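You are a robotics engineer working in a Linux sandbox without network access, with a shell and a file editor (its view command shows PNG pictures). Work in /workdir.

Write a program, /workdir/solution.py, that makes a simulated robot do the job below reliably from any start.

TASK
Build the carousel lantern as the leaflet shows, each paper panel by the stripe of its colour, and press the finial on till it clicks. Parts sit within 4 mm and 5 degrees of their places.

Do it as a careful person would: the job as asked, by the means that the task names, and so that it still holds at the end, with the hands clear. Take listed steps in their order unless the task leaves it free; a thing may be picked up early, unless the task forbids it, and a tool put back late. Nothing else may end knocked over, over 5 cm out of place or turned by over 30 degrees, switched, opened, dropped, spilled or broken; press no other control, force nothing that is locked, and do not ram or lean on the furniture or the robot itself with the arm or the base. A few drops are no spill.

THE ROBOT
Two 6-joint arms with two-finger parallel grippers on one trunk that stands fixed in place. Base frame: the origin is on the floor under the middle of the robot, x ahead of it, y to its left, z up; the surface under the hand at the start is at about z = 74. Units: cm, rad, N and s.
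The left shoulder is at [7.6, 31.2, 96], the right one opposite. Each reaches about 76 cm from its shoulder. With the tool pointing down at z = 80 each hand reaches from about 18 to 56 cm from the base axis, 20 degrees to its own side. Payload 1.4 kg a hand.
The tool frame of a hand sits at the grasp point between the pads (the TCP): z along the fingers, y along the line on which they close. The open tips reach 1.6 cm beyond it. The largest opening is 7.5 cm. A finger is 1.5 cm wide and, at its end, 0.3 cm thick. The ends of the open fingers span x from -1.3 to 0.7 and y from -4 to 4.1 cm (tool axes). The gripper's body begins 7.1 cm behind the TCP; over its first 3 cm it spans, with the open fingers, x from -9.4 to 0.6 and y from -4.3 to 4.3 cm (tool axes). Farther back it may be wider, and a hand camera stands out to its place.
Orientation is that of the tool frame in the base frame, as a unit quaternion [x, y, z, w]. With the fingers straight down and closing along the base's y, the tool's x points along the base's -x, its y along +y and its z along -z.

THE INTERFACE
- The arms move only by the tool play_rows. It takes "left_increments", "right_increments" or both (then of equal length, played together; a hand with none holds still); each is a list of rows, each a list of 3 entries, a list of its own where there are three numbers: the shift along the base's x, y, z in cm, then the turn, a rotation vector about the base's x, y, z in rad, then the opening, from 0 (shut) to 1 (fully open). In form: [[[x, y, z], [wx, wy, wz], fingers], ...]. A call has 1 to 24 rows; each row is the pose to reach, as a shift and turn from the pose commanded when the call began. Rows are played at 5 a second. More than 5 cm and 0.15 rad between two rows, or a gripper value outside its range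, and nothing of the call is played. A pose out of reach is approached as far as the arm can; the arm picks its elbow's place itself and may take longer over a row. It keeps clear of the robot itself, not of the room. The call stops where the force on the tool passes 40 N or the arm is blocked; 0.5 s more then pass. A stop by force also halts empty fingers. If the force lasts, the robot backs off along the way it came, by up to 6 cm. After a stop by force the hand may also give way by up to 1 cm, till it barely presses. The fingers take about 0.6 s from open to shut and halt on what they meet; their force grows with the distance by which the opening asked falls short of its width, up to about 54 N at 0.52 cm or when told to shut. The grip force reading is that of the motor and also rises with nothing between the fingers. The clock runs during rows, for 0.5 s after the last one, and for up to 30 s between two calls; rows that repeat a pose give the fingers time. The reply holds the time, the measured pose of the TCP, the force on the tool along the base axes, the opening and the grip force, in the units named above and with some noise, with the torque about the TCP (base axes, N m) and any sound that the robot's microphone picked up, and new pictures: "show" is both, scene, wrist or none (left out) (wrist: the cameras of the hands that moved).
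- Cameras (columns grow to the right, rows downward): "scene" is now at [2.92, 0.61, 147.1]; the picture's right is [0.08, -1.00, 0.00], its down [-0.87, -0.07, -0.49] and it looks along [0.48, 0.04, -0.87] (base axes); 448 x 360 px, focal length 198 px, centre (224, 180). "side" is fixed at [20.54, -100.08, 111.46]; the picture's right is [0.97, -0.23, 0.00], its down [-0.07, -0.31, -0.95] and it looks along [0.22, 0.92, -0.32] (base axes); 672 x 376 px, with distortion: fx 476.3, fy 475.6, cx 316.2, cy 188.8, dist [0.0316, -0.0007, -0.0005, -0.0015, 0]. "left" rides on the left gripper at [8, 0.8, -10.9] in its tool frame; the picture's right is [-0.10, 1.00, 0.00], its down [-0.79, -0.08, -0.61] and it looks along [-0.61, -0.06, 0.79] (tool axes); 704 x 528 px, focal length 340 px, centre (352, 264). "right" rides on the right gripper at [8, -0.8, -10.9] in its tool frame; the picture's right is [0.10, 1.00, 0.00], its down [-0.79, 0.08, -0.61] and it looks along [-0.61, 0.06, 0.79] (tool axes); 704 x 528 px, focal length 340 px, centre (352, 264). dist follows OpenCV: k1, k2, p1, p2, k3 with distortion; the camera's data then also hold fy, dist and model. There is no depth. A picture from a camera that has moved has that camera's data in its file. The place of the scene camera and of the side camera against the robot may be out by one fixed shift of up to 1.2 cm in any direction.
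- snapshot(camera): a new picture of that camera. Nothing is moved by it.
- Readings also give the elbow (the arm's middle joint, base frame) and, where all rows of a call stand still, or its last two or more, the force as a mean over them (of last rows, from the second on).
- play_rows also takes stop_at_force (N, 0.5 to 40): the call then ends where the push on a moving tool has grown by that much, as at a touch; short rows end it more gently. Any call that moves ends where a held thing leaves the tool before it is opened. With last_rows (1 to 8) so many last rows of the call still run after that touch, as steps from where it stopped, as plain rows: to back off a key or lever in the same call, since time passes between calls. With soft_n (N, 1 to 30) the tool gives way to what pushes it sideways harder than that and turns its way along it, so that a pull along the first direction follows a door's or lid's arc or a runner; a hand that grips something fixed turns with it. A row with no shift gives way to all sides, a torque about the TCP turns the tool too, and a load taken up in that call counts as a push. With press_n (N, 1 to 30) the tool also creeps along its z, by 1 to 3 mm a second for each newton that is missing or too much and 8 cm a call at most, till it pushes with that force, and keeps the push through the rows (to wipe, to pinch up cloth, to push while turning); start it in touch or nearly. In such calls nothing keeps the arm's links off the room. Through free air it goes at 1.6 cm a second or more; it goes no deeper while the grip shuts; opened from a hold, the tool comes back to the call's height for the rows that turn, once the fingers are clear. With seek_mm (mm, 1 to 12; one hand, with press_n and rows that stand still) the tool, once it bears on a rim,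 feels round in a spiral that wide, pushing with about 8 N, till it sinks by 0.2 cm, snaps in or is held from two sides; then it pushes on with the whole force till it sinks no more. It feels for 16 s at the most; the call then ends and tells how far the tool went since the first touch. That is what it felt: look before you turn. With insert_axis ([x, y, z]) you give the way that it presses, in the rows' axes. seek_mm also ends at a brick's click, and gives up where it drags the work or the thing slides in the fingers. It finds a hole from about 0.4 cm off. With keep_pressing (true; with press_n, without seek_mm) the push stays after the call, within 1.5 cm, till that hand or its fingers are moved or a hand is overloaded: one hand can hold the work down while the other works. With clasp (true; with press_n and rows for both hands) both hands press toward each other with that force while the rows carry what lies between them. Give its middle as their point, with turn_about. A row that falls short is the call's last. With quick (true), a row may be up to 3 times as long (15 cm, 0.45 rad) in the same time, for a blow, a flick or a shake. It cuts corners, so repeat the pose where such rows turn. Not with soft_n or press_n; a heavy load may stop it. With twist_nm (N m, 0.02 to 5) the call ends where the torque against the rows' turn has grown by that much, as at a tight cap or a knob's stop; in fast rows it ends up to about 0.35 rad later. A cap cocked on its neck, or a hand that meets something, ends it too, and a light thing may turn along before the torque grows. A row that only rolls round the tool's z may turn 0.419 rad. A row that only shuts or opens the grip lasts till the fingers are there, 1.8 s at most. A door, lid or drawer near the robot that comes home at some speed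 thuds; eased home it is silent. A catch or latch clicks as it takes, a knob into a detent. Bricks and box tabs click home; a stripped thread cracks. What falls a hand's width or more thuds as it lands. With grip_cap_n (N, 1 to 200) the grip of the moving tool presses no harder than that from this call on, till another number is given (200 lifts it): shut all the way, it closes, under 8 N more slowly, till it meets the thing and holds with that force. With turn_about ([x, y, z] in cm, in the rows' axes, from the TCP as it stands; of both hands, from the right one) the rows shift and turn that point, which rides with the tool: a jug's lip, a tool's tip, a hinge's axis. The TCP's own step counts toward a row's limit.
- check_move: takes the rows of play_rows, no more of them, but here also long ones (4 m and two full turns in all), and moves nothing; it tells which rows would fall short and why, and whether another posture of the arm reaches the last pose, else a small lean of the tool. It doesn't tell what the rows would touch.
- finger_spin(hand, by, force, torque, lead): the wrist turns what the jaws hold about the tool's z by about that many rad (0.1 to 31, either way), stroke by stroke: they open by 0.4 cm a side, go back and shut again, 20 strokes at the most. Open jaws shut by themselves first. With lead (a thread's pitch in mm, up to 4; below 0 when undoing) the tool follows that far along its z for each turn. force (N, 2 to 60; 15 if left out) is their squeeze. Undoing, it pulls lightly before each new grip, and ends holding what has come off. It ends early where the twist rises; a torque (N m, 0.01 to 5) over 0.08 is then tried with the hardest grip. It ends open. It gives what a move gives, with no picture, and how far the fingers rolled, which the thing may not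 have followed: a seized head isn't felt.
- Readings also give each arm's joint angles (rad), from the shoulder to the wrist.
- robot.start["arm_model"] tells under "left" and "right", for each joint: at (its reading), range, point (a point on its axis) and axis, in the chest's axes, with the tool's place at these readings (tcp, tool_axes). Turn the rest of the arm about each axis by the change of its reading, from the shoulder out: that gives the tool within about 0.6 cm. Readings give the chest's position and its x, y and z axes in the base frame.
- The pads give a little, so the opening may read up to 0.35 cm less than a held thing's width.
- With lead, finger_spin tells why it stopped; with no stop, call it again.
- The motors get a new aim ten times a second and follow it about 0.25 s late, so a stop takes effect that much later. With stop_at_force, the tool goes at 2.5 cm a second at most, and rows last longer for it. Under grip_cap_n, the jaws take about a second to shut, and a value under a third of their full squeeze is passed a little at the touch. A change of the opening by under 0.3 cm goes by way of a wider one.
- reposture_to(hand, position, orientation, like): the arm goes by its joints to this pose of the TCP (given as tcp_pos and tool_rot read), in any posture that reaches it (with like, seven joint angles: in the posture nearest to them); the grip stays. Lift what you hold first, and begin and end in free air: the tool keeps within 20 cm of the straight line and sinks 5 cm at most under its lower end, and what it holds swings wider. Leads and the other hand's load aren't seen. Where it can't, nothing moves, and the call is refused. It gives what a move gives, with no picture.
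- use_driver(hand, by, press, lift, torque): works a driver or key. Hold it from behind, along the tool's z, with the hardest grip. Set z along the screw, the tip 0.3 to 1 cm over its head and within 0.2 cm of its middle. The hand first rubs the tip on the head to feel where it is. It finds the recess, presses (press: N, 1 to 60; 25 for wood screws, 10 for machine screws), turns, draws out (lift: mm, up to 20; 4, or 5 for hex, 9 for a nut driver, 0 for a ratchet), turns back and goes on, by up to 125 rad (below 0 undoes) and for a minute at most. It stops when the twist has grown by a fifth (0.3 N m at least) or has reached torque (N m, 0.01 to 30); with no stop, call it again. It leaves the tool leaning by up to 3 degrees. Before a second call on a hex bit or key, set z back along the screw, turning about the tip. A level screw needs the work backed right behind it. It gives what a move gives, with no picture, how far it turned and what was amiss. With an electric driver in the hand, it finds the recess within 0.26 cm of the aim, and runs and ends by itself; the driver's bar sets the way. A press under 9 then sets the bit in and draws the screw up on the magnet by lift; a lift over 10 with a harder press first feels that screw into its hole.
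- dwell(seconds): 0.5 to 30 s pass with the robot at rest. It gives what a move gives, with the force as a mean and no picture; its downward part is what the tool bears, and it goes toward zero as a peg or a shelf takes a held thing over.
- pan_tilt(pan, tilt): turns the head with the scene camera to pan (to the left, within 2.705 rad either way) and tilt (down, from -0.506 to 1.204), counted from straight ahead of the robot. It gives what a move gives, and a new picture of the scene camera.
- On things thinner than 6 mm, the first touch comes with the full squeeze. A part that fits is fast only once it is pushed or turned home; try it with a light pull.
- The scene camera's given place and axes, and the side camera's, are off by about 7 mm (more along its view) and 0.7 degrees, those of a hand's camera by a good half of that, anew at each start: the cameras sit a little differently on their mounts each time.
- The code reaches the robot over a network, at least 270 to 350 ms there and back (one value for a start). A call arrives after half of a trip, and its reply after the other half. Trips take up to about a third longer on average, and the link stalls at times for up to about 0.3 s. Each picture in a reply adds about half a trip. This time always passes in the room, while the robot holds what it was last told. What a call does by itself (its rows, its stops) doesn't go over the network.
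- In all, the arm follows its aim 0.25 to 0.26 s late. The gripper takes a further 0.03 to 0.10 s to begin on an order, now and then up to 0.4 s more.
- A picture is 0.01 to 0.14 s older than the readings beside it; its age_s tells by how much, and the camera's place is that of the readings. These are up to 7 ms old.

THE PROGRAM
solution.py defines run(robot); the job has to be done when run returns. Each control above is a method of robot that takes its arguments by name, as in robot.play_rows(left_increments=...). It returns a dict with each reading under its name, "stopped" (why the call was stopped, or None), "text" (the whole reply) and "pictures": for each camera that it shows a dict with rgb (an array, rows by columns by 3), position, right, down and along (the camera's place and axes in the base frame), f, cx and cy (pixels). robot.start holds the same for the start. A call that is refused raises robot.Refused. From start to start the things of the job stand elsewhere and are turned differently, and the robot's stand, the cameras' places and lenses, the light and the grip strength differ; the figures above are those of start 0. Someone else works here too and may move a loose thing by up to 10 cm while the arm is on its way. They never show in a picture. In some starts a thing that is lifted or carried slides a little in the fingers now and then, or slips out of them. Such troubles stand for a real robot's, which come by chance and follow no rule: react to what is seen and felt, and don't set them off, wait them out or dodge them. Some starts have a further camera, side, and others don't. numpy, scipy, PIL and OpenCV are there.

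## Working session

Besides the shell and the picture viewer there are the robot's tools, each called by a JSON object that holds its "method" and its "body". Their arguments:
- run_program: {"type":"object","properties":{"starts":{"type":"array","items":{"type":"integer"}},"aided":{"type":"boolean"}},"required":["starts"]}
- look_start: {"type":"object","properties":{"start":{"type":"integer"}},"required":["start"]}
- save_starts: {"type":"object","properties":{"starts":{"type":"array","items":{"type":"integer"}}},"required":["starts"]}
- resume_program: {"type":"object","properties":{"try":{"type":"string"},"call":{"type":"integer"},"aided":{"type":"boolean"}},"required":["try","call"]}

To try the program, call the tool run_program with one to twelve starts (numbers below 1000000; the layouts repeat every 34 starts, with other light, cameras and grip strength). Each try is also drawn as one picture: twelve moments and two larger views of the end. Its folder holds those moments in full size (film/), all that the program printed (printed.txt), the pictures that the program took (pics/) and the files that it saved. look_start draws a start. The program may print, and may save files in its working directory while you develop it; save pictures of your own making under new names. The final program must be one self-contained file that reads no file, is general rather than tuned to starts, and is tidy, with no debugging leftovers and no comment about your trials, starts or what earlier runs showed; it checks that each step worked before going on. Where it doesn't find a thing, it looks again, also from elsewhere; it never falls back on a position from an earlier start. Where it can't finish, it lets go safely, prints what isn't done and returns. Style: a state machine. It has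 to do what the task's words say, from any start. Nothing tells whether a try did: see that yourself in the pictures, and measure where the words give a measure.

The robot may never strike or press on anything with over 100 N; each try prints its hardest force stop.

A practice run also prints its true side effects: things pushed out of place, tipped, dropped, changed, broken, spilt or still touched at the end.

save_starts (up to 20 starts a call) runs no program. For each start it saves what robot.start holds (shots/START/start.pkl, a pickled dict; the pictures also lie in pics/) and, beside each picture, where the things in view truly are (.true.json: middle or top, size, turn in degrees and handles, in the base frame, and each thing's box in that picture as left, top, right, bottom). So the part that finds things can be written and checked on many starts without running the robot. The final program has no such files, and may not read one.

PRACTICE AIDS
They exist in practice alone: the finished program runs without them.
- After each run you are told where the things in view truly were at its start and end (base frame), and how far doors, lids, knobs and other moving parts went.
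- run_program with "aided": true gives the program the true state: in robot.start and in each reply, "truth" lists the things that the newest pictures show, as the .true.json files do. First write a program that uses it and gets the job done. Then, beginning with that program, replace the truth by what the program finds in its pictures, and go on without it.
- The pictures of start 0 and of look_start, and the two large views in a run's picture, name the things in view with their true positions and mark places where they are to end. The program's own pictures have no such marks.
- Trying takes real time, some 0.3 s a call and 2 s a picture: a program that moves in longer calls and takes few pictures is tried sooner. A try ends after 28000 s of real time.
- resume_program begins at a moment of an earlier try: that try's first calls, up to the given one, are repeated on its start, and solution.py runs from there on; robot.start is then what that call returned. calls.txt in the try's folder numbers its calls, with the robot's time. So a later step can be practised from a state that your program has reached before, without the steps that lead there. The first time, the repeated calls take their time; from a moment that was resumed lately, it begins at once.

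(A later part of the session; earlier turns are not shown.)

```bash
cd /workdir; cat src/head.py src/geom.py src/kin.py src/arm.py
```

```text
"""Builds the carousel lantern with two soft arms.

The arms' readings are only roughly true, so the hands' cameras measure everything: the edges of known shapes are
matched in the pictures, and one Kalman filter holds the poses of all things together with the errors of both arms
and cameras. For each part, in the leaflet's order, a state machine (`Job`) chooses a hand and a grip, takes the part,
passes it to the other hand if need be, lines it up while the free hand watches from the side, feels it into its
place, lets go, and looks whether it sits right. A step that fails is backed out of and done anew.

Lengths are in cm, angles in rad, and poses are 4 x 4 matrices in the robot's base frame.
"""
import collections
import contextlib
import enum
import itertools
import math
import re

import cv2
import numpy as np
from scipy.spatial import cKDTree
from scipy.spatial.distance import cdist
from scipy.spatial.transform import Rotation

UP = np.array([0.0, 0.0, 1.0])
HERE = np.eye(4)
TABLE_Z = 74.0
QUARTER = math.pi / 2
DEGREE = math.pi / 180
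RANDOM = np.random.default_rng(1)


# ---------------------------------------------------------------- poses

def rot(vector):
    return cv2.Rodrigues(np.asarray(vector, float))[0]


def rotvec(R):
    axis = 0.5 * np.array([R[2, 1] - R[1, 2], R[0, 2] - R[2, 0], R[1, 0] - R[0, 1]])
    sine, cosine = math.sqrt(axis @ axis), 0.5 * (R[0, 0] + R[1, 1] + R[2, 2] - 1.0)
    if cosine < -0.9:
        return Rotation.from_matrix(R).as_rotvec()
    return axis * (math.atan2(sine, cosine) / sine if sine > 1e-9 else 1.0)


def rot_x(turn):
    return rot([turn, 0.0, 0.0])


def rot_y(turn):
    return rot([0.0, turn, 0.0])


def rot_z(turn):
    return rot([0.0, 0.0, turn])


def pose(position=(0, 0, 0), turn=None):
    out = np.eye(4)
    out[:3, 3] = position
    if turn is not None:
        out[:3, :3] = turn
    return out


def inv(T):
    return pose(-T[:3, :3].T @ T[:3, 3], T[:3, :3].T)


def apply(T, points):
    return np.asarray(points, float) @ T[:3, :3].T + T[:3, 3]


def shifted(T, shift):
    return pose(T[:3, 3] + np.asarray(shift, float), T[:3, :3])


def hat(v):
    return np.array([[0.0, -v[2], v[1]], [v[2], 0.0, -v[0]], [-v[1], v[0], 0.0]])


def sweep(turn):
    W = hat(turn)
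    return np.eye(3) + W / 2 + W @ W / 6


def screw(twist):
    """The pose that a small twist (shift, turn) leads to."""
    return pose(sweep(twist[3:]) @ twist[:3], rot(twist[3:]))


def unscrew(T):
    turn = rotvec(T[:3, :3])
    return np.concatenate([np.linalg.solve(sweep(turn), T[:3, 3]), turn])


def adjoint(T):
    out = np.zeros((6, 6))
    out[:3, :3] = out[3:, 3:] = T[:3, :3]
    out[:3, 3:] = hat(T[:3, 3]) @ T[:3, :3]
    return out


def between(A, B, share):
    """The pose so far along the straight way from A to B."""
    return pose(A[:3, 3] + share * (B[:3, 3] - A[:3, 3]),
                rot(share * rotvec(B[:3, :3] @ A[:3, :3].T)) @ A[:3, :3])


def distance(A, B):
    return float(np.linalg.norm(A[:3, 3] - B[:3, 3]))


def angle(A, B):
    return float(np.linalg.norm(rotvec(B[:3, :3] @ A[:3, :3].T)))


def unit(v):
    v = np.asarray(v, float)
    return v / max(np.linalg.norm(v), 1e-12)


def wrap(turn, period=2 * math.pi):
    return (turn + period / 2) % period - period / 2


def yaw_of(T):
    return math.atan2(T[1, 0] - T[0, 1], T[0, 0] + T[1, 1])


def tilt_of(T):
    return math.acos(min(1.0, max(-1.0, T[2, 2])))


def cheapest(options):
    """The option whose first entry, its cost, is least."""
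    return min(options, key=lambda option: option[0], default=(math.inf,))


def around(point, size):
    return np.asarray(point) + size * np.array([(1, 1, 0), (1, -1, 0), (-1, 1, 0), (-1, -1, 0), (0, 0, 0)], float)


def down(yaw=0.0, pitch=0.0, roll=0.0):
    """Tool axes with the fingers down; pitch leans them away from the camera's side."""
    return rot_z(yaw) @ rot_y(-pitch) @ rot_x(roll) @ np.diag([-1.0, 1.0, -1.0])


# ---------------------------------------------------------------- arm kinematics
# Joints, alike for both arms: heading, shoulder, elbow, wrist pitch, wrist swing, roll.

HANDS = ("left", "right")
SIDE = {"left": 1.0, "right": -1.0}
UPPER_ARM, FOREARM, FOREARM_BEND = 26.4, math.hypot(24.5, 6.0), math.atan2(6.0, 24.5)
WRIST_LINK = 7.395
TCP_FROM_WRIST = np.array([4.4, 0.0, 16.63])
JOINT_LOW = np.array([-2.5, -1.535, 0.24, -1.535, -1.535, -2.059])
JOINT_HIGH = np.array([2.5, 2.059, 3.054, 1.535, 1.535, 2.059])
FLIP = np.diag([-1.0, 1.0, -1.0])


def other(hand):
    return "left" if hand == "right" else "right"


def shoulder(hand):
    return np.array([6.0, 30.0 * SIDE[hand], 96.0])


def joints_from_reading(hand, angles):
    s = SIDE[hand]
    return np.array([-s * angles[0], angles[1], angles[3], angles[4],
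                     s * (angles[5] - math.pi / 2), s * angles[6]])


def chain(hand, q):
    """The tool's pose, and a point on and the direction of each joint's axis."""
    ch, sh = math.cos(q[0]), math.sin(q[0])
    ahead, across = np.array([ch, sh, 0.0]), np.array([-sh, ch, 0.0])
    p0 = shoulder(hand)
    p1 = p0 + 2.0 * ahead
    p2 = p1 + UPPER_ARM * (math.sin(q[1]) * ahead + math.cos(q[1]) * UP)
    a = q[1] + q[2] - FOREARM_BEND
    p3 = p2 + FOREARM * (math.sin(a) * ahead + math.cos(a) * UP)
    a = q[1] + q[2] + q[3] - math.pi
    swing_axis = math.cos(a) * ahead - math.sin(a) * UP
    link = math.sin(a) * ahead + math.cos(a) * UP
    p4 = p3 - WRIST_LINK * link
    c, s = math.cos(q[4]), math.sin(q[4])
    side, back = c * across + s * link, c * link - s * across
    c, s = math.cos(q[5]), math.sin(q[5])
    R = np.array([-c * swing_axis - s * side, c * side - s * swing_axis, -back]).T
    return (pose(p4 + R @ TCP_FROM_WRIST, R), np.array([p0, p1, p2, p3, p4, p4]),
            np.array([UP, across, across, across, swing_axis, back]))


def forward(hand, q):
    return chain(hand, q)[0]


def jacobian(hand, q):
    T, points, axes = chain(hand, q)
    return np.vstack([np.cross(axes, T[:3, 3] - points).T, axes.T])


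def inverse(hand, T):
    """The elbow-up joints for a tool pose, or None beyond the arm's length."""
    R = T[:3, :3]
    w = T[:3, 3] - R @ TCP_FROM_WRIST - shoulder(hand)
    heading = math.atan2(w[1], w[0])
    ch, sh = math.cos(heading), math.sin(heading)
    M = np.array([[ch, sh, 0.0], [-sh, ch, 0.0], [0.0, 0.0, 1.0]]) @ R @ FLIP
    pitch = math.atan2(M[0, 2], M[2, 2])
    swing = -math.asin(min(1.0, max(-1.0, M[1, 2])))
    roll = math.atan2(M[1, 0], M[1, 1])
    r = math.hypot(w[0], w[1]) - 2.0 + WRIST_LINK * math.sin(pitch)
    z = w[2] + WRIST_LINK * math.cos(pitch)
    c = (r * r + z * z - UPPER_ARM ** 2 - FOREARM ** 2) / (2 * UPPER_ARM * FOREARM)
    if abs(c) >= 1.0:
        return None
    bend = math.acos(c)
    lift = math.atan2(r, z) - math.atan2(FOREARM * math.sin(bend), UPPER_ARM + FOREARM * c)
    elbow = bend + FOREARM_BEND
    return np.array([heading, lift, elbow, wrap(pitch + math.pi - lift - elbow), swing, roll])


def joint_margin(q):
    """How far (rad) the nearest joint is from its end, or the elbow from being stretched."""
    room = np.minimum(q - JOINT_LOW, JOINT_HIGH - q)
    room[2] = min(0.5 * (q[2] - JOINT_LOW[2] - 0.15), JOINT_HIGH[2] - q[2])
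    return float(room.min())


def camera_mount(hand):
    """The nominal pose of a hand's camera in its tool frame."""
    s = SIDE[hand]
    R = np.array([[-0.0975 * s, 0.9952, 0.0], [-0.7871, -0.077 * s, -0.612], [-0.6091, -0.0597 * s, 0.7908]]).T
    return pose([8.0, 0.78 * s, -10.9], Rotation.from_matrix(R).as_matrix())


# ---------------------------------------------------------------- one arm

OPEN = 7.5
BACKLASH = np.array([3.6, 1.4, 0.4, 0.4, 1.9, 1.0]) * 1e-3
FRICTION = np.array([7.0, 21.0, 16.0, 14.0, 10.0, 9.0]) * 1e-3      # how far a joint trails its aim
DROOP = np.array([0.0, -3.0, -2.5, 0.0, 0.0, 0.0]) * 1e-3            # the aim at which a joint is unstrained
PULSE = np.array([16.0, 37.0, 27.0, 20.0, 20.5, 14.7]) * 1e-3       # the least pulse of the aim that moves a joint
PULSE_GAIN = np.array([0.62, 0.75, 0.7, 0.47, 0.5, 0.47])           # the share of the rest that the joint follows
SCATTER = np.array([1.8, 2.5, 2.7, 1.5, 1.1, 0.8]) * 1e-3           # how far it is off after a pulse
STIFFNESS = np.array([80.0, 80.0, 80.0, 10.0, 10.0, 10.0]) * 100    # N cm / rad
FEELERS = np.array([0.005, 1.0, 0.005, 1.0, 1.0, 0.005])           # how readily a joint is used for a touch
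SAG = np.array([0.9, 1.1, 4.5, 13.0]) * 1e-3
SLACK = 2e-3
BENDING = np.array([3.0, 2.5, 2.0, 3.0, 5.0, 2.0]) * 1e-3


def finger_balls():
    """Balls that fill a finger whose pad is the plane y = 0."""
    rows = []
    for z, radius in ((1.38, 0.22), (0.95, 0.22), (0.5, 0.25), (0.0, 0.25), (-0.5, 0.28), (-1.1, 0.35),
                      (-1.8, 0.5), (-2.7, 0.7), (-3.8, 0.95), (-5.0, 1.1), (-6.1, 1.15)):
        far = np.interp(z, (-5.1, -4.1, -1.8, 0.0, 1.6), (-9.5, -6.3, -3.2, -1.5, -0.6)) + radius
        count = int((0.7 - radius - far) / (1.5 * radius)) + 2
        rows += [(x, radius, z, radius) for x in np.linspace(far, 0.7 - radius, count)]
    return np.array(rows)


FINGER_BALLS = finger_balls()
PALM_BALLS = np.array([(x, y, -8.4, 1.5) for x in (-0.9, -3.2, -5.6, -7.9) for y in (-3.2, -1.1, 1.1, 3.2)]
                      + [(-0.1, y, -6.8, 0.85) for y in np.linspace(-3.6, 3.6, 9)]
                      + [(x, y, -7.1, 0.9) for x in (-1.6, -3.1, -4.6, -6.1, -7.6) for y in (-1.3, 0, 1.3)]
                      + [(-4.4, 0, -11.5, 3.2), (-4.4, 0, -14.5, 3.1), (-4.4, 0, -17.5, 3.1)]
                      + [(x, 0, -13.2 + 0.1 * x, 0.9) for x in (0.0, 1.7, 3.4, 5.1)])


def gravity_torques(hand, q):
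    _, p, axes = chain(hand, q)
    centres = np.array([(p[1] + p[2]) / 2, (p[2] + p[3]) / 2, (p[3] + p[4]) / 2, p[4] - 5.3 * axes[5]])
    weights = np.array([1.5, 1.0, 0.45, 1.2]) * 0.0981
    levers = [weights[j - 1:] @ (centres[j - 1:] - p[j]) for j in range(1, 5)]
    return np.array([lever[0] * axis[1] - lever[1] * axis[0] for lever, axis in zip(levers, axes[1:])])


def moved_balls(T, balls):
    return np.column_stack([apply(T, balls[:, :3]), balls[:, 3]])


class Arm:
    """What an arm's readings mean, and how to aim it so that it truly arrives."""

    def __init__(self, rig, hand):
        self.rig, self.world, self.hand = rig, rig.world, hand
        self.world.arms.append(self)
        self.mount = Body(self.world, hand + " mount")
        self.world.put(self.mount, pose(shoulder(hand)), [1.5, 1.5, 1.0, 0.007, 0.007, 0.0])
        self.slots = self.world.reserve(self, 22)
        self.errors = np.concatenate([np.zeros(6), SAG, BACKLASH, np.zeros(6)])
        sigma = np.concatenate([[0.025, 0.025, 0.025, 0.05, 0.04, 0.05], 0.4 * SAG + 4e-4,
                                0.25 * BACKLASH + 2e-4, [SLACK] * 6])
        self.world.covariance[self.slots, self.slots] = np.diag(sigma ** 2)
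        self.camera = Body(self.world, hand + " camera")
        self.world.put(self.camera, camera_mount(hand), [0.25, 0.25, 0.6, 0.008, 0.008, 0.008], self)
        self.read = self.joints_in(rig.robot.start)
        self.aim = self.read.copy()
        self.play, self.lean = np.zeros(6), np.zeros(6)
        self.trail, self.pulse = np.array([DROOP + FRICTION, DROOP - FRICTION]), np.array([PULSE, PULSE])
        self.grip, self.opening, self.held = OPEN, OPEN, None
        self.is_adrift = False      # the robot's aim is not quite known
        self.barred = []            # postures that the robot refuses, each with the other arm's if that is why
        self.refresh()
        self.world.measure(None, self, self.tool, np.diag([1.5, 1.5, 1.5, 0, 0, 0]), np.zeros(6))

    # ---- as a node of the world

    def basis(self, q, play):
        G = np.zeros((6, 22))
        G[:, :6] = G[:, 16:] = np.eye(6)
        G[1:5, 6:10] = np.diag(gravity_torques(self.hand, q))
        G[:, 10:16] = -np.diag(play)
        return G

    def refresh(self):
        G = self.basis(self.read, self.play)
        self.joints = self.read + G @ self.errors
        self.offset = self.mount.local @ pose(-shoulder(self.hand))
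        self.tool, points, axes = self.chain(self.joints)
        self.twists = np.vstack([np.cross(points, axes).T, axes.T]) @ G

    def chain(self, q):
        T, points, axes = chain(self.hand, q)
        return self.offset @ T, apply(self.offset, points), axes @ self.offset[:3, :3].T

    def tool_at(self, q):
        return self.offset @ forward(self.hand, q)

    def joints_for(self, tool):
        return inverse(self.hand, inv(self.offset) @ tool)

    def margin(self, q):
        """How much room the joints have in this true posture; negative when it is out of reach."""
        return -1.0 if q is None else joint_margin(q - self.joints + self.read)

    def pose(self):
        return self.tool

    def jacobian(self):
        J = self.mount.jacobian()
        J[:, self.slots] = self.twists
        return J

    def correct(self, step):
        self.errors += step[self.slots]
        self.refresh()

    def hand_balls(self, opening):
        fingers = [(FINGER_BALLS + [0, opening / 2, 0, 0]) * [1, side, 1, 1] for side in (-1, 1)]
        return np.vstack(fingers + [PALM_BALLS, [8.3, 0.8 * SIDE[self.hand], -12.2, 2.0]])

    def balls(self, q=None, local=None):
        """Balls that fill the arm, and those given in the tool's frame, with these joints."""
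        T, p, axes = self.chain(self.joints if q is None else q)
        links = [(*(p[1] + share * (p[2] - p[1])), 4.5) for share in (0.5, 0.75, 1.0)]
        links += [(*(p[3] + share * (p[2] + 5.0 * UP - p[3])), 4.2) for share in (0.0, 0.2, 0.4, 0.6, 0.8, 1.0)]
        links.append((*(p[4] + 7.0 * axes[4] + 0.3 * (p[3] - p[4])), 4.6))
        return np.vstack([moved_balls(T, self.hand_balls(self.opening) if local is None else local), links])

    # ---- readings

    def joints_in(self, reply):
        """The joints as read, from all that a reply tells of them."""
        q = joints_from_reading(self.hand, reply[self.hand + "_joint angles"])
        T = forward(self.hand, q)
        turn = Rotation.from_quat(reply[self.hand + "_tool_rot"]).as_matrix()
        miss = np.concatenate([reply[self.hand + "_tcp_pos"] - T[:3, 3], rotvec(turn @ T[:3, :3].T)])
        trust = np.repeat([1 / 0.015, 1 / 0.0014], 3)
        J = jacobian(self.hand, q) * trust[:, None]
        return q + np.linalg.solve(J.T @ J + np.eye(6) / 0.0012 ** 2, J.T @ (miss * trust))

    def note(self, read, play=None):
        """Takes in a new reading; what the model cannot explain fades as the arm moves on."""
        change = read - self.read
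        self.play = np.clip(self.play + change / BACKLASH, -1, 1) if play is None else play
        keep = math.exp(-np.abs(change).max() / 0.3)
        slack = slice(self.slots.stop - 6, self.slots.stop)
        P = self.world.covariance
        P[slack] *= keep
        P[:, slack] *= keep
        P[slack, slack] += np.diag((1 - keep ** 2) * SLACK ** 2 + np.minimum(0.15 * np.abs(change), 5e-4) ** 2)
        self.errors[16:] *= keep
        self.read = read
        self.refresh()

    def calm(self):
        """The aim that leaves all joints at rest where they are."""
        return self.read + self.trail.mean(0)

    # ---- moving

    def rows(self, aims):
        """The argument of a call whose rows aim at these joints."""
        start = forward(self.hand, self.aim)
        poses = [forward(self.hand, q) for q in aims]
        return {self.hand + "_increments": [[(T[:3, 3] - start[:3, 3]).tolist(), rotvec(T[:3, :3] @ start[:3, :3].T).tolist(),
                                             self.grip / OPEN] for T in poses]}

    def send(self, aims, **options):
        """Plays rows that aim at these joints; false if the arm was stopped or fell short."""
        for k in range(0, len(aims), 24):
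            self.reply = self.rig.call("play_rows", **self.rows(aims[k:k + 24]), **options)
            self.aim = aims[k:k + 24][-1].copy()
            if self.reply["stopped"] or "out of reach" in self.reply["text"]:
                self.note(self.joints_in(self.reply))
                for arm in self.rig.arms if self.reply["stopped"] else [self]:
                    arm.aim, arm.lean, arm.is_adrift = arm.read.copy(), np.zeros(6), True
                if not self.reply["stopped"]:
                    self.aim_anew()
                return False
        return True

    def aim_anew(self):
        """After a stop or a move that fell short, this sets the robot's aim to what it is thought to be."""
        T = forward(self.hand, self.aim)
        with contextlib.suppress(self.rig.robot.Refused):
            if self.is_adrift:
                self.rig.call("reposture_to", hand=self.hand, position=T[:3, 3].tolist(),
                              orientation=Rotation.from_matrix(T[:3, :3]).as_quat().tolist(),
                              like=list(self.reply[self.hand + "_joint angles"]))
                self.is_adrift = False

    def may_follow(self, path):
        """Asks the robot whether the arm would meet the robot itself on a path; such a posture is then barred."""
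        some = np.unique(np.linspace(0, len(path) - 1, 24).round().astype(int))
        aims = np.clip(self.lead(path)[0], JOINT_LOW + 0.003, JOINT_HIGH - 0.003)[some]
        with contextlib.suppress(self.rig.robot.Refused):
            clash = re.search(r"row (\d+): the arm would meet the (\w+)", self.rig.robot.check_move(**self.rows(aims))["text"])
            if clash:
                log('BARRED', clash[0], len(some))  #D
                theirs = self.rig.other(self).joints if clash[2] == "other" else None
                self.barred.append((path[some[min(int(clash[1]), len(some)) - 1]], theirs))
                return False
        return True

    def in_steps(self, aims):
        """The same aims, with rows put in between where one would be too long."""
        rows, last = [], self.aim
        for q in np.clip(aims, JOINT_LOW + 0.003, JOINT_HIGH - 0.003):
            A, B = forward(self.hand, last), forward(self.hand, q)
            count = int(max(distance(A, B) / 4.8, angle(A, B) / 0.144)) + 1
            rows += [last + (q - last) * (k + 1) / count for k in range(count)]
            last = q
        return rows

    def lead(self, path):
        """Aims that take the true joints along a path, each joint led by its friction.

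        Also gives, for the path's end, each joint's play, the way it goes, and how far it has gone that way.
        """
        aims, last, play, lean = [], self.joints, self.play, self.lean
        edge, stretch = last, np.zeros(6)
        for q in path:
            going = np.abs(q - edge) > 0.0015
            way = np.where(going, np.sign(q - edge), lean)
            stretch = np.where(way == lean, stretch, 0.0) + np.abs(q - last)
            edge, play, lean, last = np.where(going, q, edge), np.where(going, way, play), way, q
            aims.append(q - self.basis(q, play) @ self.errors + ((1 + np.outer([1, -1], lean)) * self.trail).mean(0))
        return aims, play, lean, stretch

    def follow(self, path, rest=1, free=True):
        """Takes the true joints along a path, a row for each point; where it is free, their friction is learnt."""
        aims, play, self.lean, stretch = self.lead(path)
        before = self.read
        if not self.send(self.in_steps(aims + [aims[-1]] * rest)):
            return False
        read = self.joints_in(self.reply)
        self.note(read, np.where(stretch > 0.012, play, np.clip(self.play + (read - before) / BACKLASH, -1, 1)))
        if free:
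            which = (self.lean < 0).astype(int), np.arange(6)
            news = np.clip(self.aim - self.read - self.trail[which], -0.5 * FRICTION, 0.5 * FRICTION)
            self.trail[which] += 0.2 * (stretch > 0.03) * news
        else:
            self.strained()
        return True

    def strained(self):
        """A push bends the arm in ways that its readings do not show."""
        slack = slice(self.slots.stop - 6, self.slots.stop)
        self.world.covariance[slack, slack] += np.diag(np.square(BENDING))

    def line(self, goals, step):
        """The joints along straight ways of the tool through these poses, or None if they leave the arm's reach."""
        path = []
        for start, goal in zip([self.tool] + goals, goals):
            count = int(max(distance(start, goal) / step, angle(start, goal) / (0.04 * step))) + 1
            path += [self.joints_for(between(start, goal, (k + 1) / count)) for k in range(count)]
        return path if min(map(self.margin, path)) > min(0.0, self.margin(self.joints) - 0.01) else None

    def glide(self, goals, step, free=True):
        path = self.line(goals, step)
        return path is not None and self.follow(path, free=free)

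    def nudge(self, change):
        """Knocks some joints on by small steps, with one short pulse of their aims, and leaves all calm."""
        way = np.sign(change) * (np.abs(change) > 3e-4)
        wanted = np.abs(way) * (change + BACKLASH * (way - self.play))
        which = (way < 0).astype(int), np.arange(6)
        calm, before = self.calm(), self.read
        self.lean = np.zeros(6)
        if not self.send(self.in_steps([calm, calm + way * self.pulse[which] + wanted / PULSE_GAIN, calm + wanted])):
            return False
        self.note(self.joints_in(self.reply))
        log('    nudge', wanted * 1e3, (self.read - before) * 1e3, self.pulse[which] * 1e3)  #D
        short = way * (wanted - self.read + before) / PULSE_GAIN
        self.pulse[which] = np.clip(self.pulse[which] + 0.4 * short, 0.55 * PULSE, 1.45 * PULSE)
        return True

    def levers(self, point):
        """How a frame that rides on the tool shifts and turns with each joint."""
        J = jacobian(self.hand, self.joints)
        J[:3] -= hat(self.tool[:3, :3] @ point[:3, 3]) @ J[3:]
        return J

    def fall(self, point):
        """The shift of such a frame when the shoulder alone lowers it by 1 cm."""
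        J = self.levers(point)
        return -J[:3, 1] / J[2, 1]

    def miss(self, point, goal, tolerance, height=0.0):
        """How far such a frame is from its goal, and what each joint does about it, in tolerances.

        With a height, it is to be so far up the arc on which the shoulder would lower it to the goal.
        """
        here, skew = self.tool @ point, np.eye(6)
        error = np.concatenate([goal[:3, 3] - here[:3, 3], rotvec(goal[:3, :3] @ here[:3, :3].T)])
        if height:
            error[:3] -= height * self.fall(point)
            skew[:2, 2] = self.fall(point)[:2]
        weigh = np.kron(np.eye(2), goal[:3, :3].T) @ skew / np.asarray(tolerance, float)[:, None]
        return weigh @ error, weigh @ self.levers(point)

    def is_at(self, *target):
        return np.abs(self.miss(*target)[0]).max() <= 1.0

    def settle(self, *target, tries=5):
        """Nudges the joints that help most until the frame is within the tolerance (in the goal's axes)."""
        for _ in range(tries):
            if self.is_at(*target):
                break
            error, J = self.miss(*target)
            options = []
            for used in list(itertools.product((0.0, 1.0), repeat=6))[1:]:
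                A = J * used
                change = np.linalg.solve(A.T @ A + np.eye(6) / 0.03 ** 2, A.T @ error)
                change *= min(1.0, 0.03 / max(np.abs(change).max(), 1e-9))
                risk = np.square(A).sum(0) @ (SCATTER ** 2 + np.square(0.25 * change))
                options.append((np.square(error - A @ change).sum() + risk, change))
            left, change = cheapest(options)
            if left > 0.85 * error @ error or not self.nudge(change):
                break
        return self.is_at(*target)

    def feel(self, point, shifts, step=0.2):
        """Takes such a frame through small shifts, mostly with the shoulder and the soft wrist, ready for a touch."""
        J, path, last = self.levers(point)[:3], [], np.zeros(3)
        steer = (J * FEELERS).T @ np.linalg.inv((J * FEELERS) @ J.T)
        for shift in shifts:
            for s in np.linspace(last, shift, int(np.linalg.norm(shift - last) / step) + 2)[1:]:
                path.append(self.joints + steer @ s)
            last = shift
        self.lean = np.zeros(6)
        return self.follow(path, free=False)

    def press(self, point, force):
        """Pushes such a frame down with about this force."""
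        push = -force * self.levers(point)[2] / STIFFNESS
        if self.send(self.in_steps([self.calm() + push + FRICTION * np.sign(push) * [0, 1, 1, 0, 0, 0]] * 3)):
            self.note(self.joints_in(self.reply))
        self.strained()

    def relax(self):
        """Takes the strain off the joints, so that the hand will not jump when it lets go."""
        self.lean = np.zeros(6)
        if self.send(self.in_steps([self.calm()])):
            self.note(self.joints_in(self.reply))

    def fingers(self, width, force=None):
        """Opens or shuts the grip to this width, with the arm at rest."""
        self.grip = min(width, OPEN)
        options = {} if force is None else {"grip_cap_n": force}
        if self.send([self.aim] * (4 if width == 0.0 else 2), **options):
            self.note(self.joints_in(self.reply))


class Rig:
    """The robot with its two arms and its cameras."""

    def __init__(self, robot):
        self.robot, self.world = robot, World()
        self.arms = [Arm(self, hand) for hand in HANDS]
        self.head = Body(self.world, "scene camera")
        self.has_clicked = False

    def listen(self, reply):
        sounds = [line for line in reply["text"].splitlines() if line.startswith("heard")]
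        self.has_clicked |= any("snap" in sound or "click" in sound for sound in sounds)
        return reply

    def call(self, name, **arguments):
        reply = self.listen(getattr(self.robot, name)(**arguments))
        for arm in self.arms:
            arm.opening = float(reply[arm.hand + "_opening"])
            if arm.hand + "_increments" not in arguments:
                read = arm.joints_in(reply)
                if distance(forward(arm.hand, read), forward(arm.hand, arm.read)) > 0.06:
                    arm.note(read)
        return reply

    def other(self, arm):
        return self.arms[1 - self.arms.index(arm)]

    def look(self, arm):
        data = self.listen(self.robot.snapshot(camera=arm.hand))["pictures"][arm.hand]
        read = inverse(arm.hand, camera_pose(data) @ inv(camera_mount(arm.hand)))
        if read is not None and np.abs(read - arm.read).max() < 0.05:
            arm.note(read)
        rail = [(0.3, y, z) for y in np.linspace(-3, 3, 13) for z in (-7.6, -8.2, -8.8)]
        return Picture(self.world, arm.camera, data, apply(arm.tool, rail))

    def look_from_above(self):
        data = self.robot.snapshot(camera="scene")["pictures"]["scene"]
        self.world.put(self.head, camera_pose(data), [0.5, 0.5, 0.8, 0.012, 0.012, 0.012])
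        slab = [(x, y, 86.0) for x in range(6, 15, 2) for y in range(-16, 17, 4)]
        return Picture(self.world, self.head, data, np.array(slab))
```

```bash
cd /workdir; cp -r src old/src9; cat src/plan.py src/world.py
```

```text
# ---------------------------------------------------------------- keeping clear of things

SAFE, TIGHT = 1.3, 0.65      # the room that a free way leaves: as a rule, and where there is no more
BACK_OFF = 4.0


def backed_off(tool, by=BACK_OFF):
    return tool @ pose((0, 0, -by))


def shape_balls(shape):
    """Balls that roughly fill a shape's solids."""
    rows = []
    for *centre, hx, hy, hz, is_round in shape.solids:
        half = np.array([hx, hy, hz])
        radius = max(half.min(), 0.2)
        spans = np.maximum(half - radius, 0.0)
        steps = [np.linspace(-s, s, int(math.ceil(2 * s / max(1.4 * radius, 1.2) - 0.01)) + 1) for s in spans]
        points = np.array(list(itertools.product(*steps)))
        if is_round:
            points[:, :2] *= np.minimum(1.0, spans[0] / (np.hypot(*points[:, :2].T) + 1e-9))[:, None]
        rows.append(np.column_stack([points + centre, np.full(len(points), radius)]))
    return np.vstack(rows)


def balls_gap(a, b):
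    return float((cdist(a[:, :3], b[:, :3]) - a[:, 3:] - b[:, 3]).min(initial=99.0))


class Room:
    """The room that one arm has, with a given opening of its grip and what it carries."""

    def __init__(self, arm, opening=None, load=None, ignore=(), partner=None):
        self.arm = arm
        things = [b for b in arm.world.things() if not any(b.rides_on(node) for node in (arm, *ignore))]
        self.solids = Solids([(b.shape, b.pose()) for b in things])
        self.local = arm.hand_balls(arm.opening if opening is None else opening)
        self.local[:, 3] += np.clip(-0.07 * self.local[:, 2], 0.0, 0.5)
        if load is not None:
            self.local = np.vstack([self.local, moved_balls(load[1], shape_balls(load[0]))])
        second = arm.rig.other(arm)
        self.partner = second.balls() if partner is None else partner
        self.barred = [q for q, theirs in arm.barred
                       if theirs is None or (len(self.partner) and self.span(theirs, second.joints) < 8.0)]

    @classmethod
    def now(cls, arm, **options):
        return cls(arm, load=None if arm.held is None else (arm.held.shape, arm.held.local), **options)

    def gap(self, q):
        if self.arm.margin(q) < 0.01:
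            return -9.0
        balls = self.arm.balls(q, self.local)
        return min(self.solids.gap(balls), balls_gap(balls, self.partner) - 1.2,
                   *(0.2 * self.span(q, barred) - 1.0 for barred in self.barred))

    def gap_at(self, *tools):
        return min(self.gap(self.arm.joints_for(T)) for T in tools)

    def way_out(self, tool):
        """A pose straight behind this one where the hand has room, or as much as it gets."""
        best, best_gap = backed_off(tool), -8.0
        for by in np.arange(BACK_OFF, 13.0):
            gap = self.gap_at(backed_off(tool, by))
            if gap > best_gap + 0.15:
                best, best_gap = backed_off(tool, by), gap
            if gap > SAFE + 0.2 or gap < best_gap - 0.3:
                break
        return best

    @staticmethod
    def span(a, b):
        """At most how far anything on the arm travels between two postures."""
        return float(np.linalg.norm((b - a) * [55, 55, 50, 36, 30, 16]))

    def is_free(self, a, b, need):
        length, done = self.span(a, b), 0.0
        while done < length:
            q = a + (b - a) * done / length
            gap = self.gap(q)
            if gap < need(q):
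                return False
            done += max(1.0, gap - 0.5)
        return True

    def route(self, start, goal, room):
        """Postures to go by in straight joint moves that leave this room (two random trees that meet), or None."""
        ends = [(q, min(self.gap(q), room)) for q in (start, goal)]

        def need(q):
            return min([room] + [gap - 0.2 + 0.04 * self.span(q, end) for end, gap in ends])

        if self.is_free(start, goal, need):
            return [start, goal]
        trees = [[[start]], [[goal]]]
        for attempt in range(500):
            grown, waiting = trees[attempt % 2], trees[1 - attempt % 2]
            if attempt < 6:
                branch = grown[0]
                T = self.arm.tool_at(branch[0])
                q = self.arm.joints_for(shifted(T, (5 * UP, -6 * T[:3, 2], 10 * UP)[attempt // 2]))
            else:
                branch = grown[RANDOM.integers(len(grown))]
                q = branch[-1] + RANDOM.normal(size=6) * [0.2, 0.2, 0.25, 0.3, 0.25, 0.4] * RANDOM.uniform(0.2, 1.3)
            if self.gap(q) > ends[attempt % 2][1] and self.is_free(branch[-1], q, need):
                grown.append(branch + [q])
                for far in sorted(waiting, key=lambda b: self.span(b[-1], q))[:3]:
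                    if self.is_free(q, far[-1], need):
                        way = grown[-1] + far[::-1]
                        return self.shortened(way[::-1] if attempt % 2 else way, need)
        return None

    def shortened(self, way, need):
        for _ in range(3):
            k = 1
            while k < len(way) - 1:
                nearer = (way[k - 1] + 2 * way[k] + way[k + 1]) / 4
                if self.is_free(way[k - 1], way[k + 1], need):
                    del way[k]
                    continue
                if self.is_free(way[k - 1], nearer, need) and self.is_free(nearer, way[k + 1], need):
                    way[k] = nearer
                k += 1
        return way

    def paced(self, way):
        """A point for each row along a route: slower near things, at corners and at the ends."""
        path = []
        for a, b in zip(way, way[1:]):
            A, B = self.arm.tool_at(a), self.arm.tool_at(b)
            length = max(distance(A, B), 0.6 * self.span(a, b), 32 * angle(A, B), 1e-3)
            done = 0.0
            while done < length:
                room = self.gap(a + (b - a) * done / length)
                done += min(4.3, 1.2 + 1.2 * max(room, 0.0), 1.5 + done, 0.8 + 0.55 * (length - done))
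                path.append(a + (b - a) * min(done / length, 1.0))
        return path


def ray_of(azimuth, slant):
    return np.array([math.sin(slant) * math.cos(azimuth), math.sin(slant) * math.sin(azimuth), -math.cos(slant)])


def viewpoint(hand, target, reach, azimuth, slant, offside, swivel):
    """The tool pose whose camera sees the target from this far, this much below and beside the fingers' direction."""
    R = down(azimuth + swivel, slant - offside)
    return pose(target - reach * ray_of(azimuth, slant) - R @ camera_mount(hand)[:3, 3], R)


def strain(arm, q, least=0.055):
    """A cost for postures near the joints' ends or with the arm stretched out."""
    margin = arm.margin(q)
    return math.inf if margin < least else 6.0 * max(0.0, 0.3 - margin) ** 2 / 0.09


def blindness(arm, q, points, solids, partner):
    """A cost for those of the points that the arm's camera would not see from this posture."""
    camera = arm.tool_at(q) @ arm.camera.local
    seen, eye = apply(inv(camera), points), camera[:3, 3]
    balls = np.vstack([arm.balls(q), partner])
    balls = balls[np.linalg.norm(balls[:, :3] - eye, axis=1) > balls[:, 3] + 2.5]
    unframed = (np.abs(seen[:, :2]) > seen[:, 2:] * [0.95, 0.7]).any(1)
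    return float(np.mean(12 * (unframed | balls_hide(balls, points, eye, 0.4) | solids.hide(points, eye, 0.0)) + 8 * unframed))


def views(arm, target, reach, wish, swivels):
    """Postures that turn the camera to a target, each with its cost, the cheapest first."""
    options = []
    for azimuth, slant in itertools.product(np.arange(-180, 180, 15) * DEGREE, np.arange(12, 85, 9) * DEGREE):
        price = wish(azimuth, slant)
        for scale, offside, swivel in itertools.product((0.85, 1.0, 1.2, 1.45, 1.8), (8, 22, 36), swivels * int(price < 12)):
            q = arm.joints_for(viewpoint(arm.hand, target, scale * reach, azimuth, slant, offside * DEGREE, swivel))
            cost = price + strain(arm, q) + 3 * abs(math.log(scale)) + 2.0 * abs(swivel)
            if cost < math.inf:
                options.append((cost + 0.01 * Room.span(q, arm.joints), q))
    return sorted(options, key=lambda option: option[0])


def best_view(arm, points, reach, wish, through=(), busy=None, lowest=TABLE_Z):
    """A free posture from which the camera sees these points; `wish` prices its azimuth and slant.

    The other arm may be `busy` in more balls than it fills now.
    """
    room = Room.now(arm, partner=None if busy is None else busy + [0, 0, 0, 1.2])
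    solids = Solids([(b.shape, b.pose()) for b in arm.world.things() if b not in through])
    best, least = None, math.inf
    for swivels in ([0.0], [-0.5, 0.5], [-0.9, 0.9]):
        for cost, q in views(arm, points.mean(0), reach, wish, swivels) if least > 5.0 else ():
            if cost >= least:
                break
            if arm.tool_at(q)[2, 3] > lowest and room.gap(q) > SAFE + 0.4:
                cost += blindness(arm, q, points, solids, room.partner if busy is None else busy)
                if cost < least:
                    best, least = q, cost
    return best


def liking(azimuth=None, slant=45 * DEGREE, weight=1.0):
    """A wish for views from about this direction."""
    def price(a, s):
        off = 0.0 if azimuth is None else wrap(a - azimuth)
        return weight * (np.square(off / 0.5) + np.square((s - slant) / 0.3))
    return price


def across(bearing):
    """A wish for a low view at right angles to a bearing; of two as good, chance picks one."""
    whim = RANDOM.uniform(0.0, 2 * math.pi)

    def price(a, s):
        return 4.0 * math.cos(a - bearing) ** 2 + np.square((s - 60 * DEGREE) / 0.3) + 0.3 * math.cos(3 * a + whim)
    return price


def unlike(rays, slant=35 * DEGREE):
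    """A wish for a view that is not along any of these rays."""
    def price(a, s):
        return np.square((s - slant) / 0.5) + sum(6.0 * math.exp(8.0 * (ray @ ray_of(a, s) - 1.0)) for ray in rays)
    return price


# ---------------------------------------------------------------- the estimate of where everything is

STATE_SIZE = 200


class Body:
    """A thing with an uncertain pose, which rides with its parent."""

    def __init__(self, world, name, shape=None):
        self.world, self.name, self.shape = world, name, shape
        self.parent, self.local = None, None
        self.is_snug = False      # it sits so firmly in its parent that the two are measured as one
        self.slots = world.reserve(self, 6)

    def pose(self):
        return self.local if self.parent is None else self.parent.pose() @ self.local

    def jacobian(self):
        J = np.zeros((6, STATE_SIZE)) if self.parent is None else self.parent.jacobian()
        J[:, self.slots] += adjoint(self.pose())
        return J

    def correct(self, step):
        if self.local is not None:
            self.local = self.local @ screw(step[self.slots])

    def is_known(self):
        return self.local is not None and (not isinstance(self.parent, Body) or self.parent.is_known())

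    def rides_on(self, node):
        return self is node or self.parent is node or (isinstance(self.parent, Body) and self.parent.rides_on(node))

    def family(self):
        """The body and all that rides on it, each with its pose in the body's frame."""
        riders = [n for n in self.world.nodes if isinstance(n, Body) and n.parent is self and n.local is not None]
        return [(self, HERE)] + [(b, rider.local @ T) for rider in riders for b, T in rider.family()]

    def spread(self, sigma, about=None):
        """The covariance, in the body's axes, of shifts and turns along the axes of a pose, or its own."""
        A = np.eye(6) if about is None else adjoint(inv(self.pose()) @ about)
        return (A * np.square(sigma)) @ A.T


class World:
    """One Kalman filter over the errors of both arms, their cameras and all things."""

    def __init__(self):
        self.covariance = np.zeros((STATE_SIZE, STATE_SIZE))
        self.nodes, self.arms, self.used = [], [], 0

    def reserve(self, node, size):
        self.nodes.append(node)
        self.used += size
        return slice(self.used - size, self.used)

    def things(self):
        return [n for n in self.nodes if isinstance(n, Body) and n.shape is not None and n.is_known()]

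    def put(self, body, local, sigma, parent=None, about=None):
        body.parent, body.local, body.is_snug = parent, local, False
        self.covariance[body.slots, :] = 0.0
        self.covariance[:, body.slots] = 0.0
        self.loosen(body, sigma, about)

    def loosen(self, body, sigma, about=None):
        self.covariance[body.slots, body.slots] += body.spread(sigma, about)

    def attach(self, body, parent):
        """From now on the body rides with this parent; where it is stays as known."""
        F = np.eye(STATE_SIZE)
        F[body.slots] = self.sensitivity(parent, body)
        body.local = body.pose() if parent is None else inv(parent.pose()) @ body.pose()
        body.parent, body.is_snug = parent, False
        self.covariance = F @ self.covariance @ F.T

    @staticmethod
    def sensitivity(seen_from, body):
        J = body.jacobian() if seen_from is None else body.jacobian() - seen_from.jacobian()
        return adjoint(inv(body.pose())) @ J

    def doubt(self, seen_from, body):
        """The covariance of a body's pose against another node, in the body's axes."""
        H = self.sensitivity(seen_from, body)
        return H @ self.covariance @ H.T + np.diag([1e-6] * 3 + [1e-9] * 3)

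    def measure(self, seen_from, body, seen, information, pull):
        """Takes in that the body was seen near the pose `seen`, with this information about it."""
        total = np.zeros(STATE_SIZE)
        for _ in range(3):
            H = self.sensitivity(seen_from, body)
            here = body.pose() if seen_from is None else inv(seen_from.pose()) @ body.pose()
            PH = self.covariance @ H.T
            gain = PH @ np.linalg.inv(np.eye(6) + information @ H @ PH)
            step = gain @ (pull + information @ (unscrew(inv(here) @ seen) + H @ total)) - total
            for node in self.nodes:
                node.correct(step)
            total += step
        self.covariance -= gain @ information @ PH.T
        self.covariance = (self.covariance + self.covariance.T) / 2


class Solids:
    """The boxes and drums of some bodies, ready for tests of distance and of sight."""

    def __init__(self, placed):
        rows = [np.zeros((0, 16))]
        for shape, T in placed:
            back = inv(T)
            turn = np.tile(back[:3, :3].ravel(), (len(shape.solids), 1))
            rows.append(np.hstack([turn, back[:3, 3] - shape.solids[:, :3], shape.solids[:, 3:]]))
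        rows = np.vstack(rows)
        self.turn, self.offset = rows[:, :9].reshape(-1, 3, 3), rows[:, 9:12, None]
        self.half, self.is_round = rows[:, 12:15, None], rows[:, 15] > 0

    def gap(self, balls):
        """The least room between these solids and some balls (x, y, z, radius)."""
        if len(self.half) == 0 or len(balls) == 0:
            return 99.0
        p = np.abs(self.turn @ balls[:, :3].T + self.offset)
        p[self.is_round, 0] = np.hypot(p[self.is_round, 0], p[self.is_round, 1])
        p[self.is_round, 1] = 0.0
        p -= self.half
        outside = np.sqrt(np.square(np.maximum(p, 0.0)).sum(1))
        return float((outside + np.minimum(p.max(1), 0.0) - balls[:, 3]).min())

    def hide(self, points, eye, grow):
        p = self.turn @ points.T + self.offset
        d = self.turn @ (eye - points).T + 1e-9
        half = np.maximum(self.half + grow, 1e-3)
        near, far = (-half * np.sign(d) - p) / d, (half * np.sign(d) - p) / d
        p, d = p[self.is_round, :2], d[self.is_round, :2]
        a, b = (d * d).sum(1), (p * d).sum(1)
        root = b * b - a * ((p * p).sum(1) - half[self.is_round, 0] ** 2)
        root = np.sign(root) * np.sqrt(np.abs(root))
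        near[self.is_round, 0], far[self.is_round, 0] = (-b - root) / a, (root - b) / a
        near, far = near.max(1), far.min(1)
        return ((near < far) & (far > 0.0) & (near < 1.0)).any(0)


def balls_hide(balls, points, eye, grow):
    rays = points - eye
    length = np.linalg.norm(rays, axis=1)
    centres = balls[:, :3] - eye
    along = np.clip(centres @ (rays / length[:, None]).T, 0.0, None)
    reach = np.minimum(along, length)
    apart = np.square(centres).sum(1)[:, None] - 2 * along * reach + reach * reach
    return (apart < np.square(balls[:, 3:] + grow)).any(0)
```

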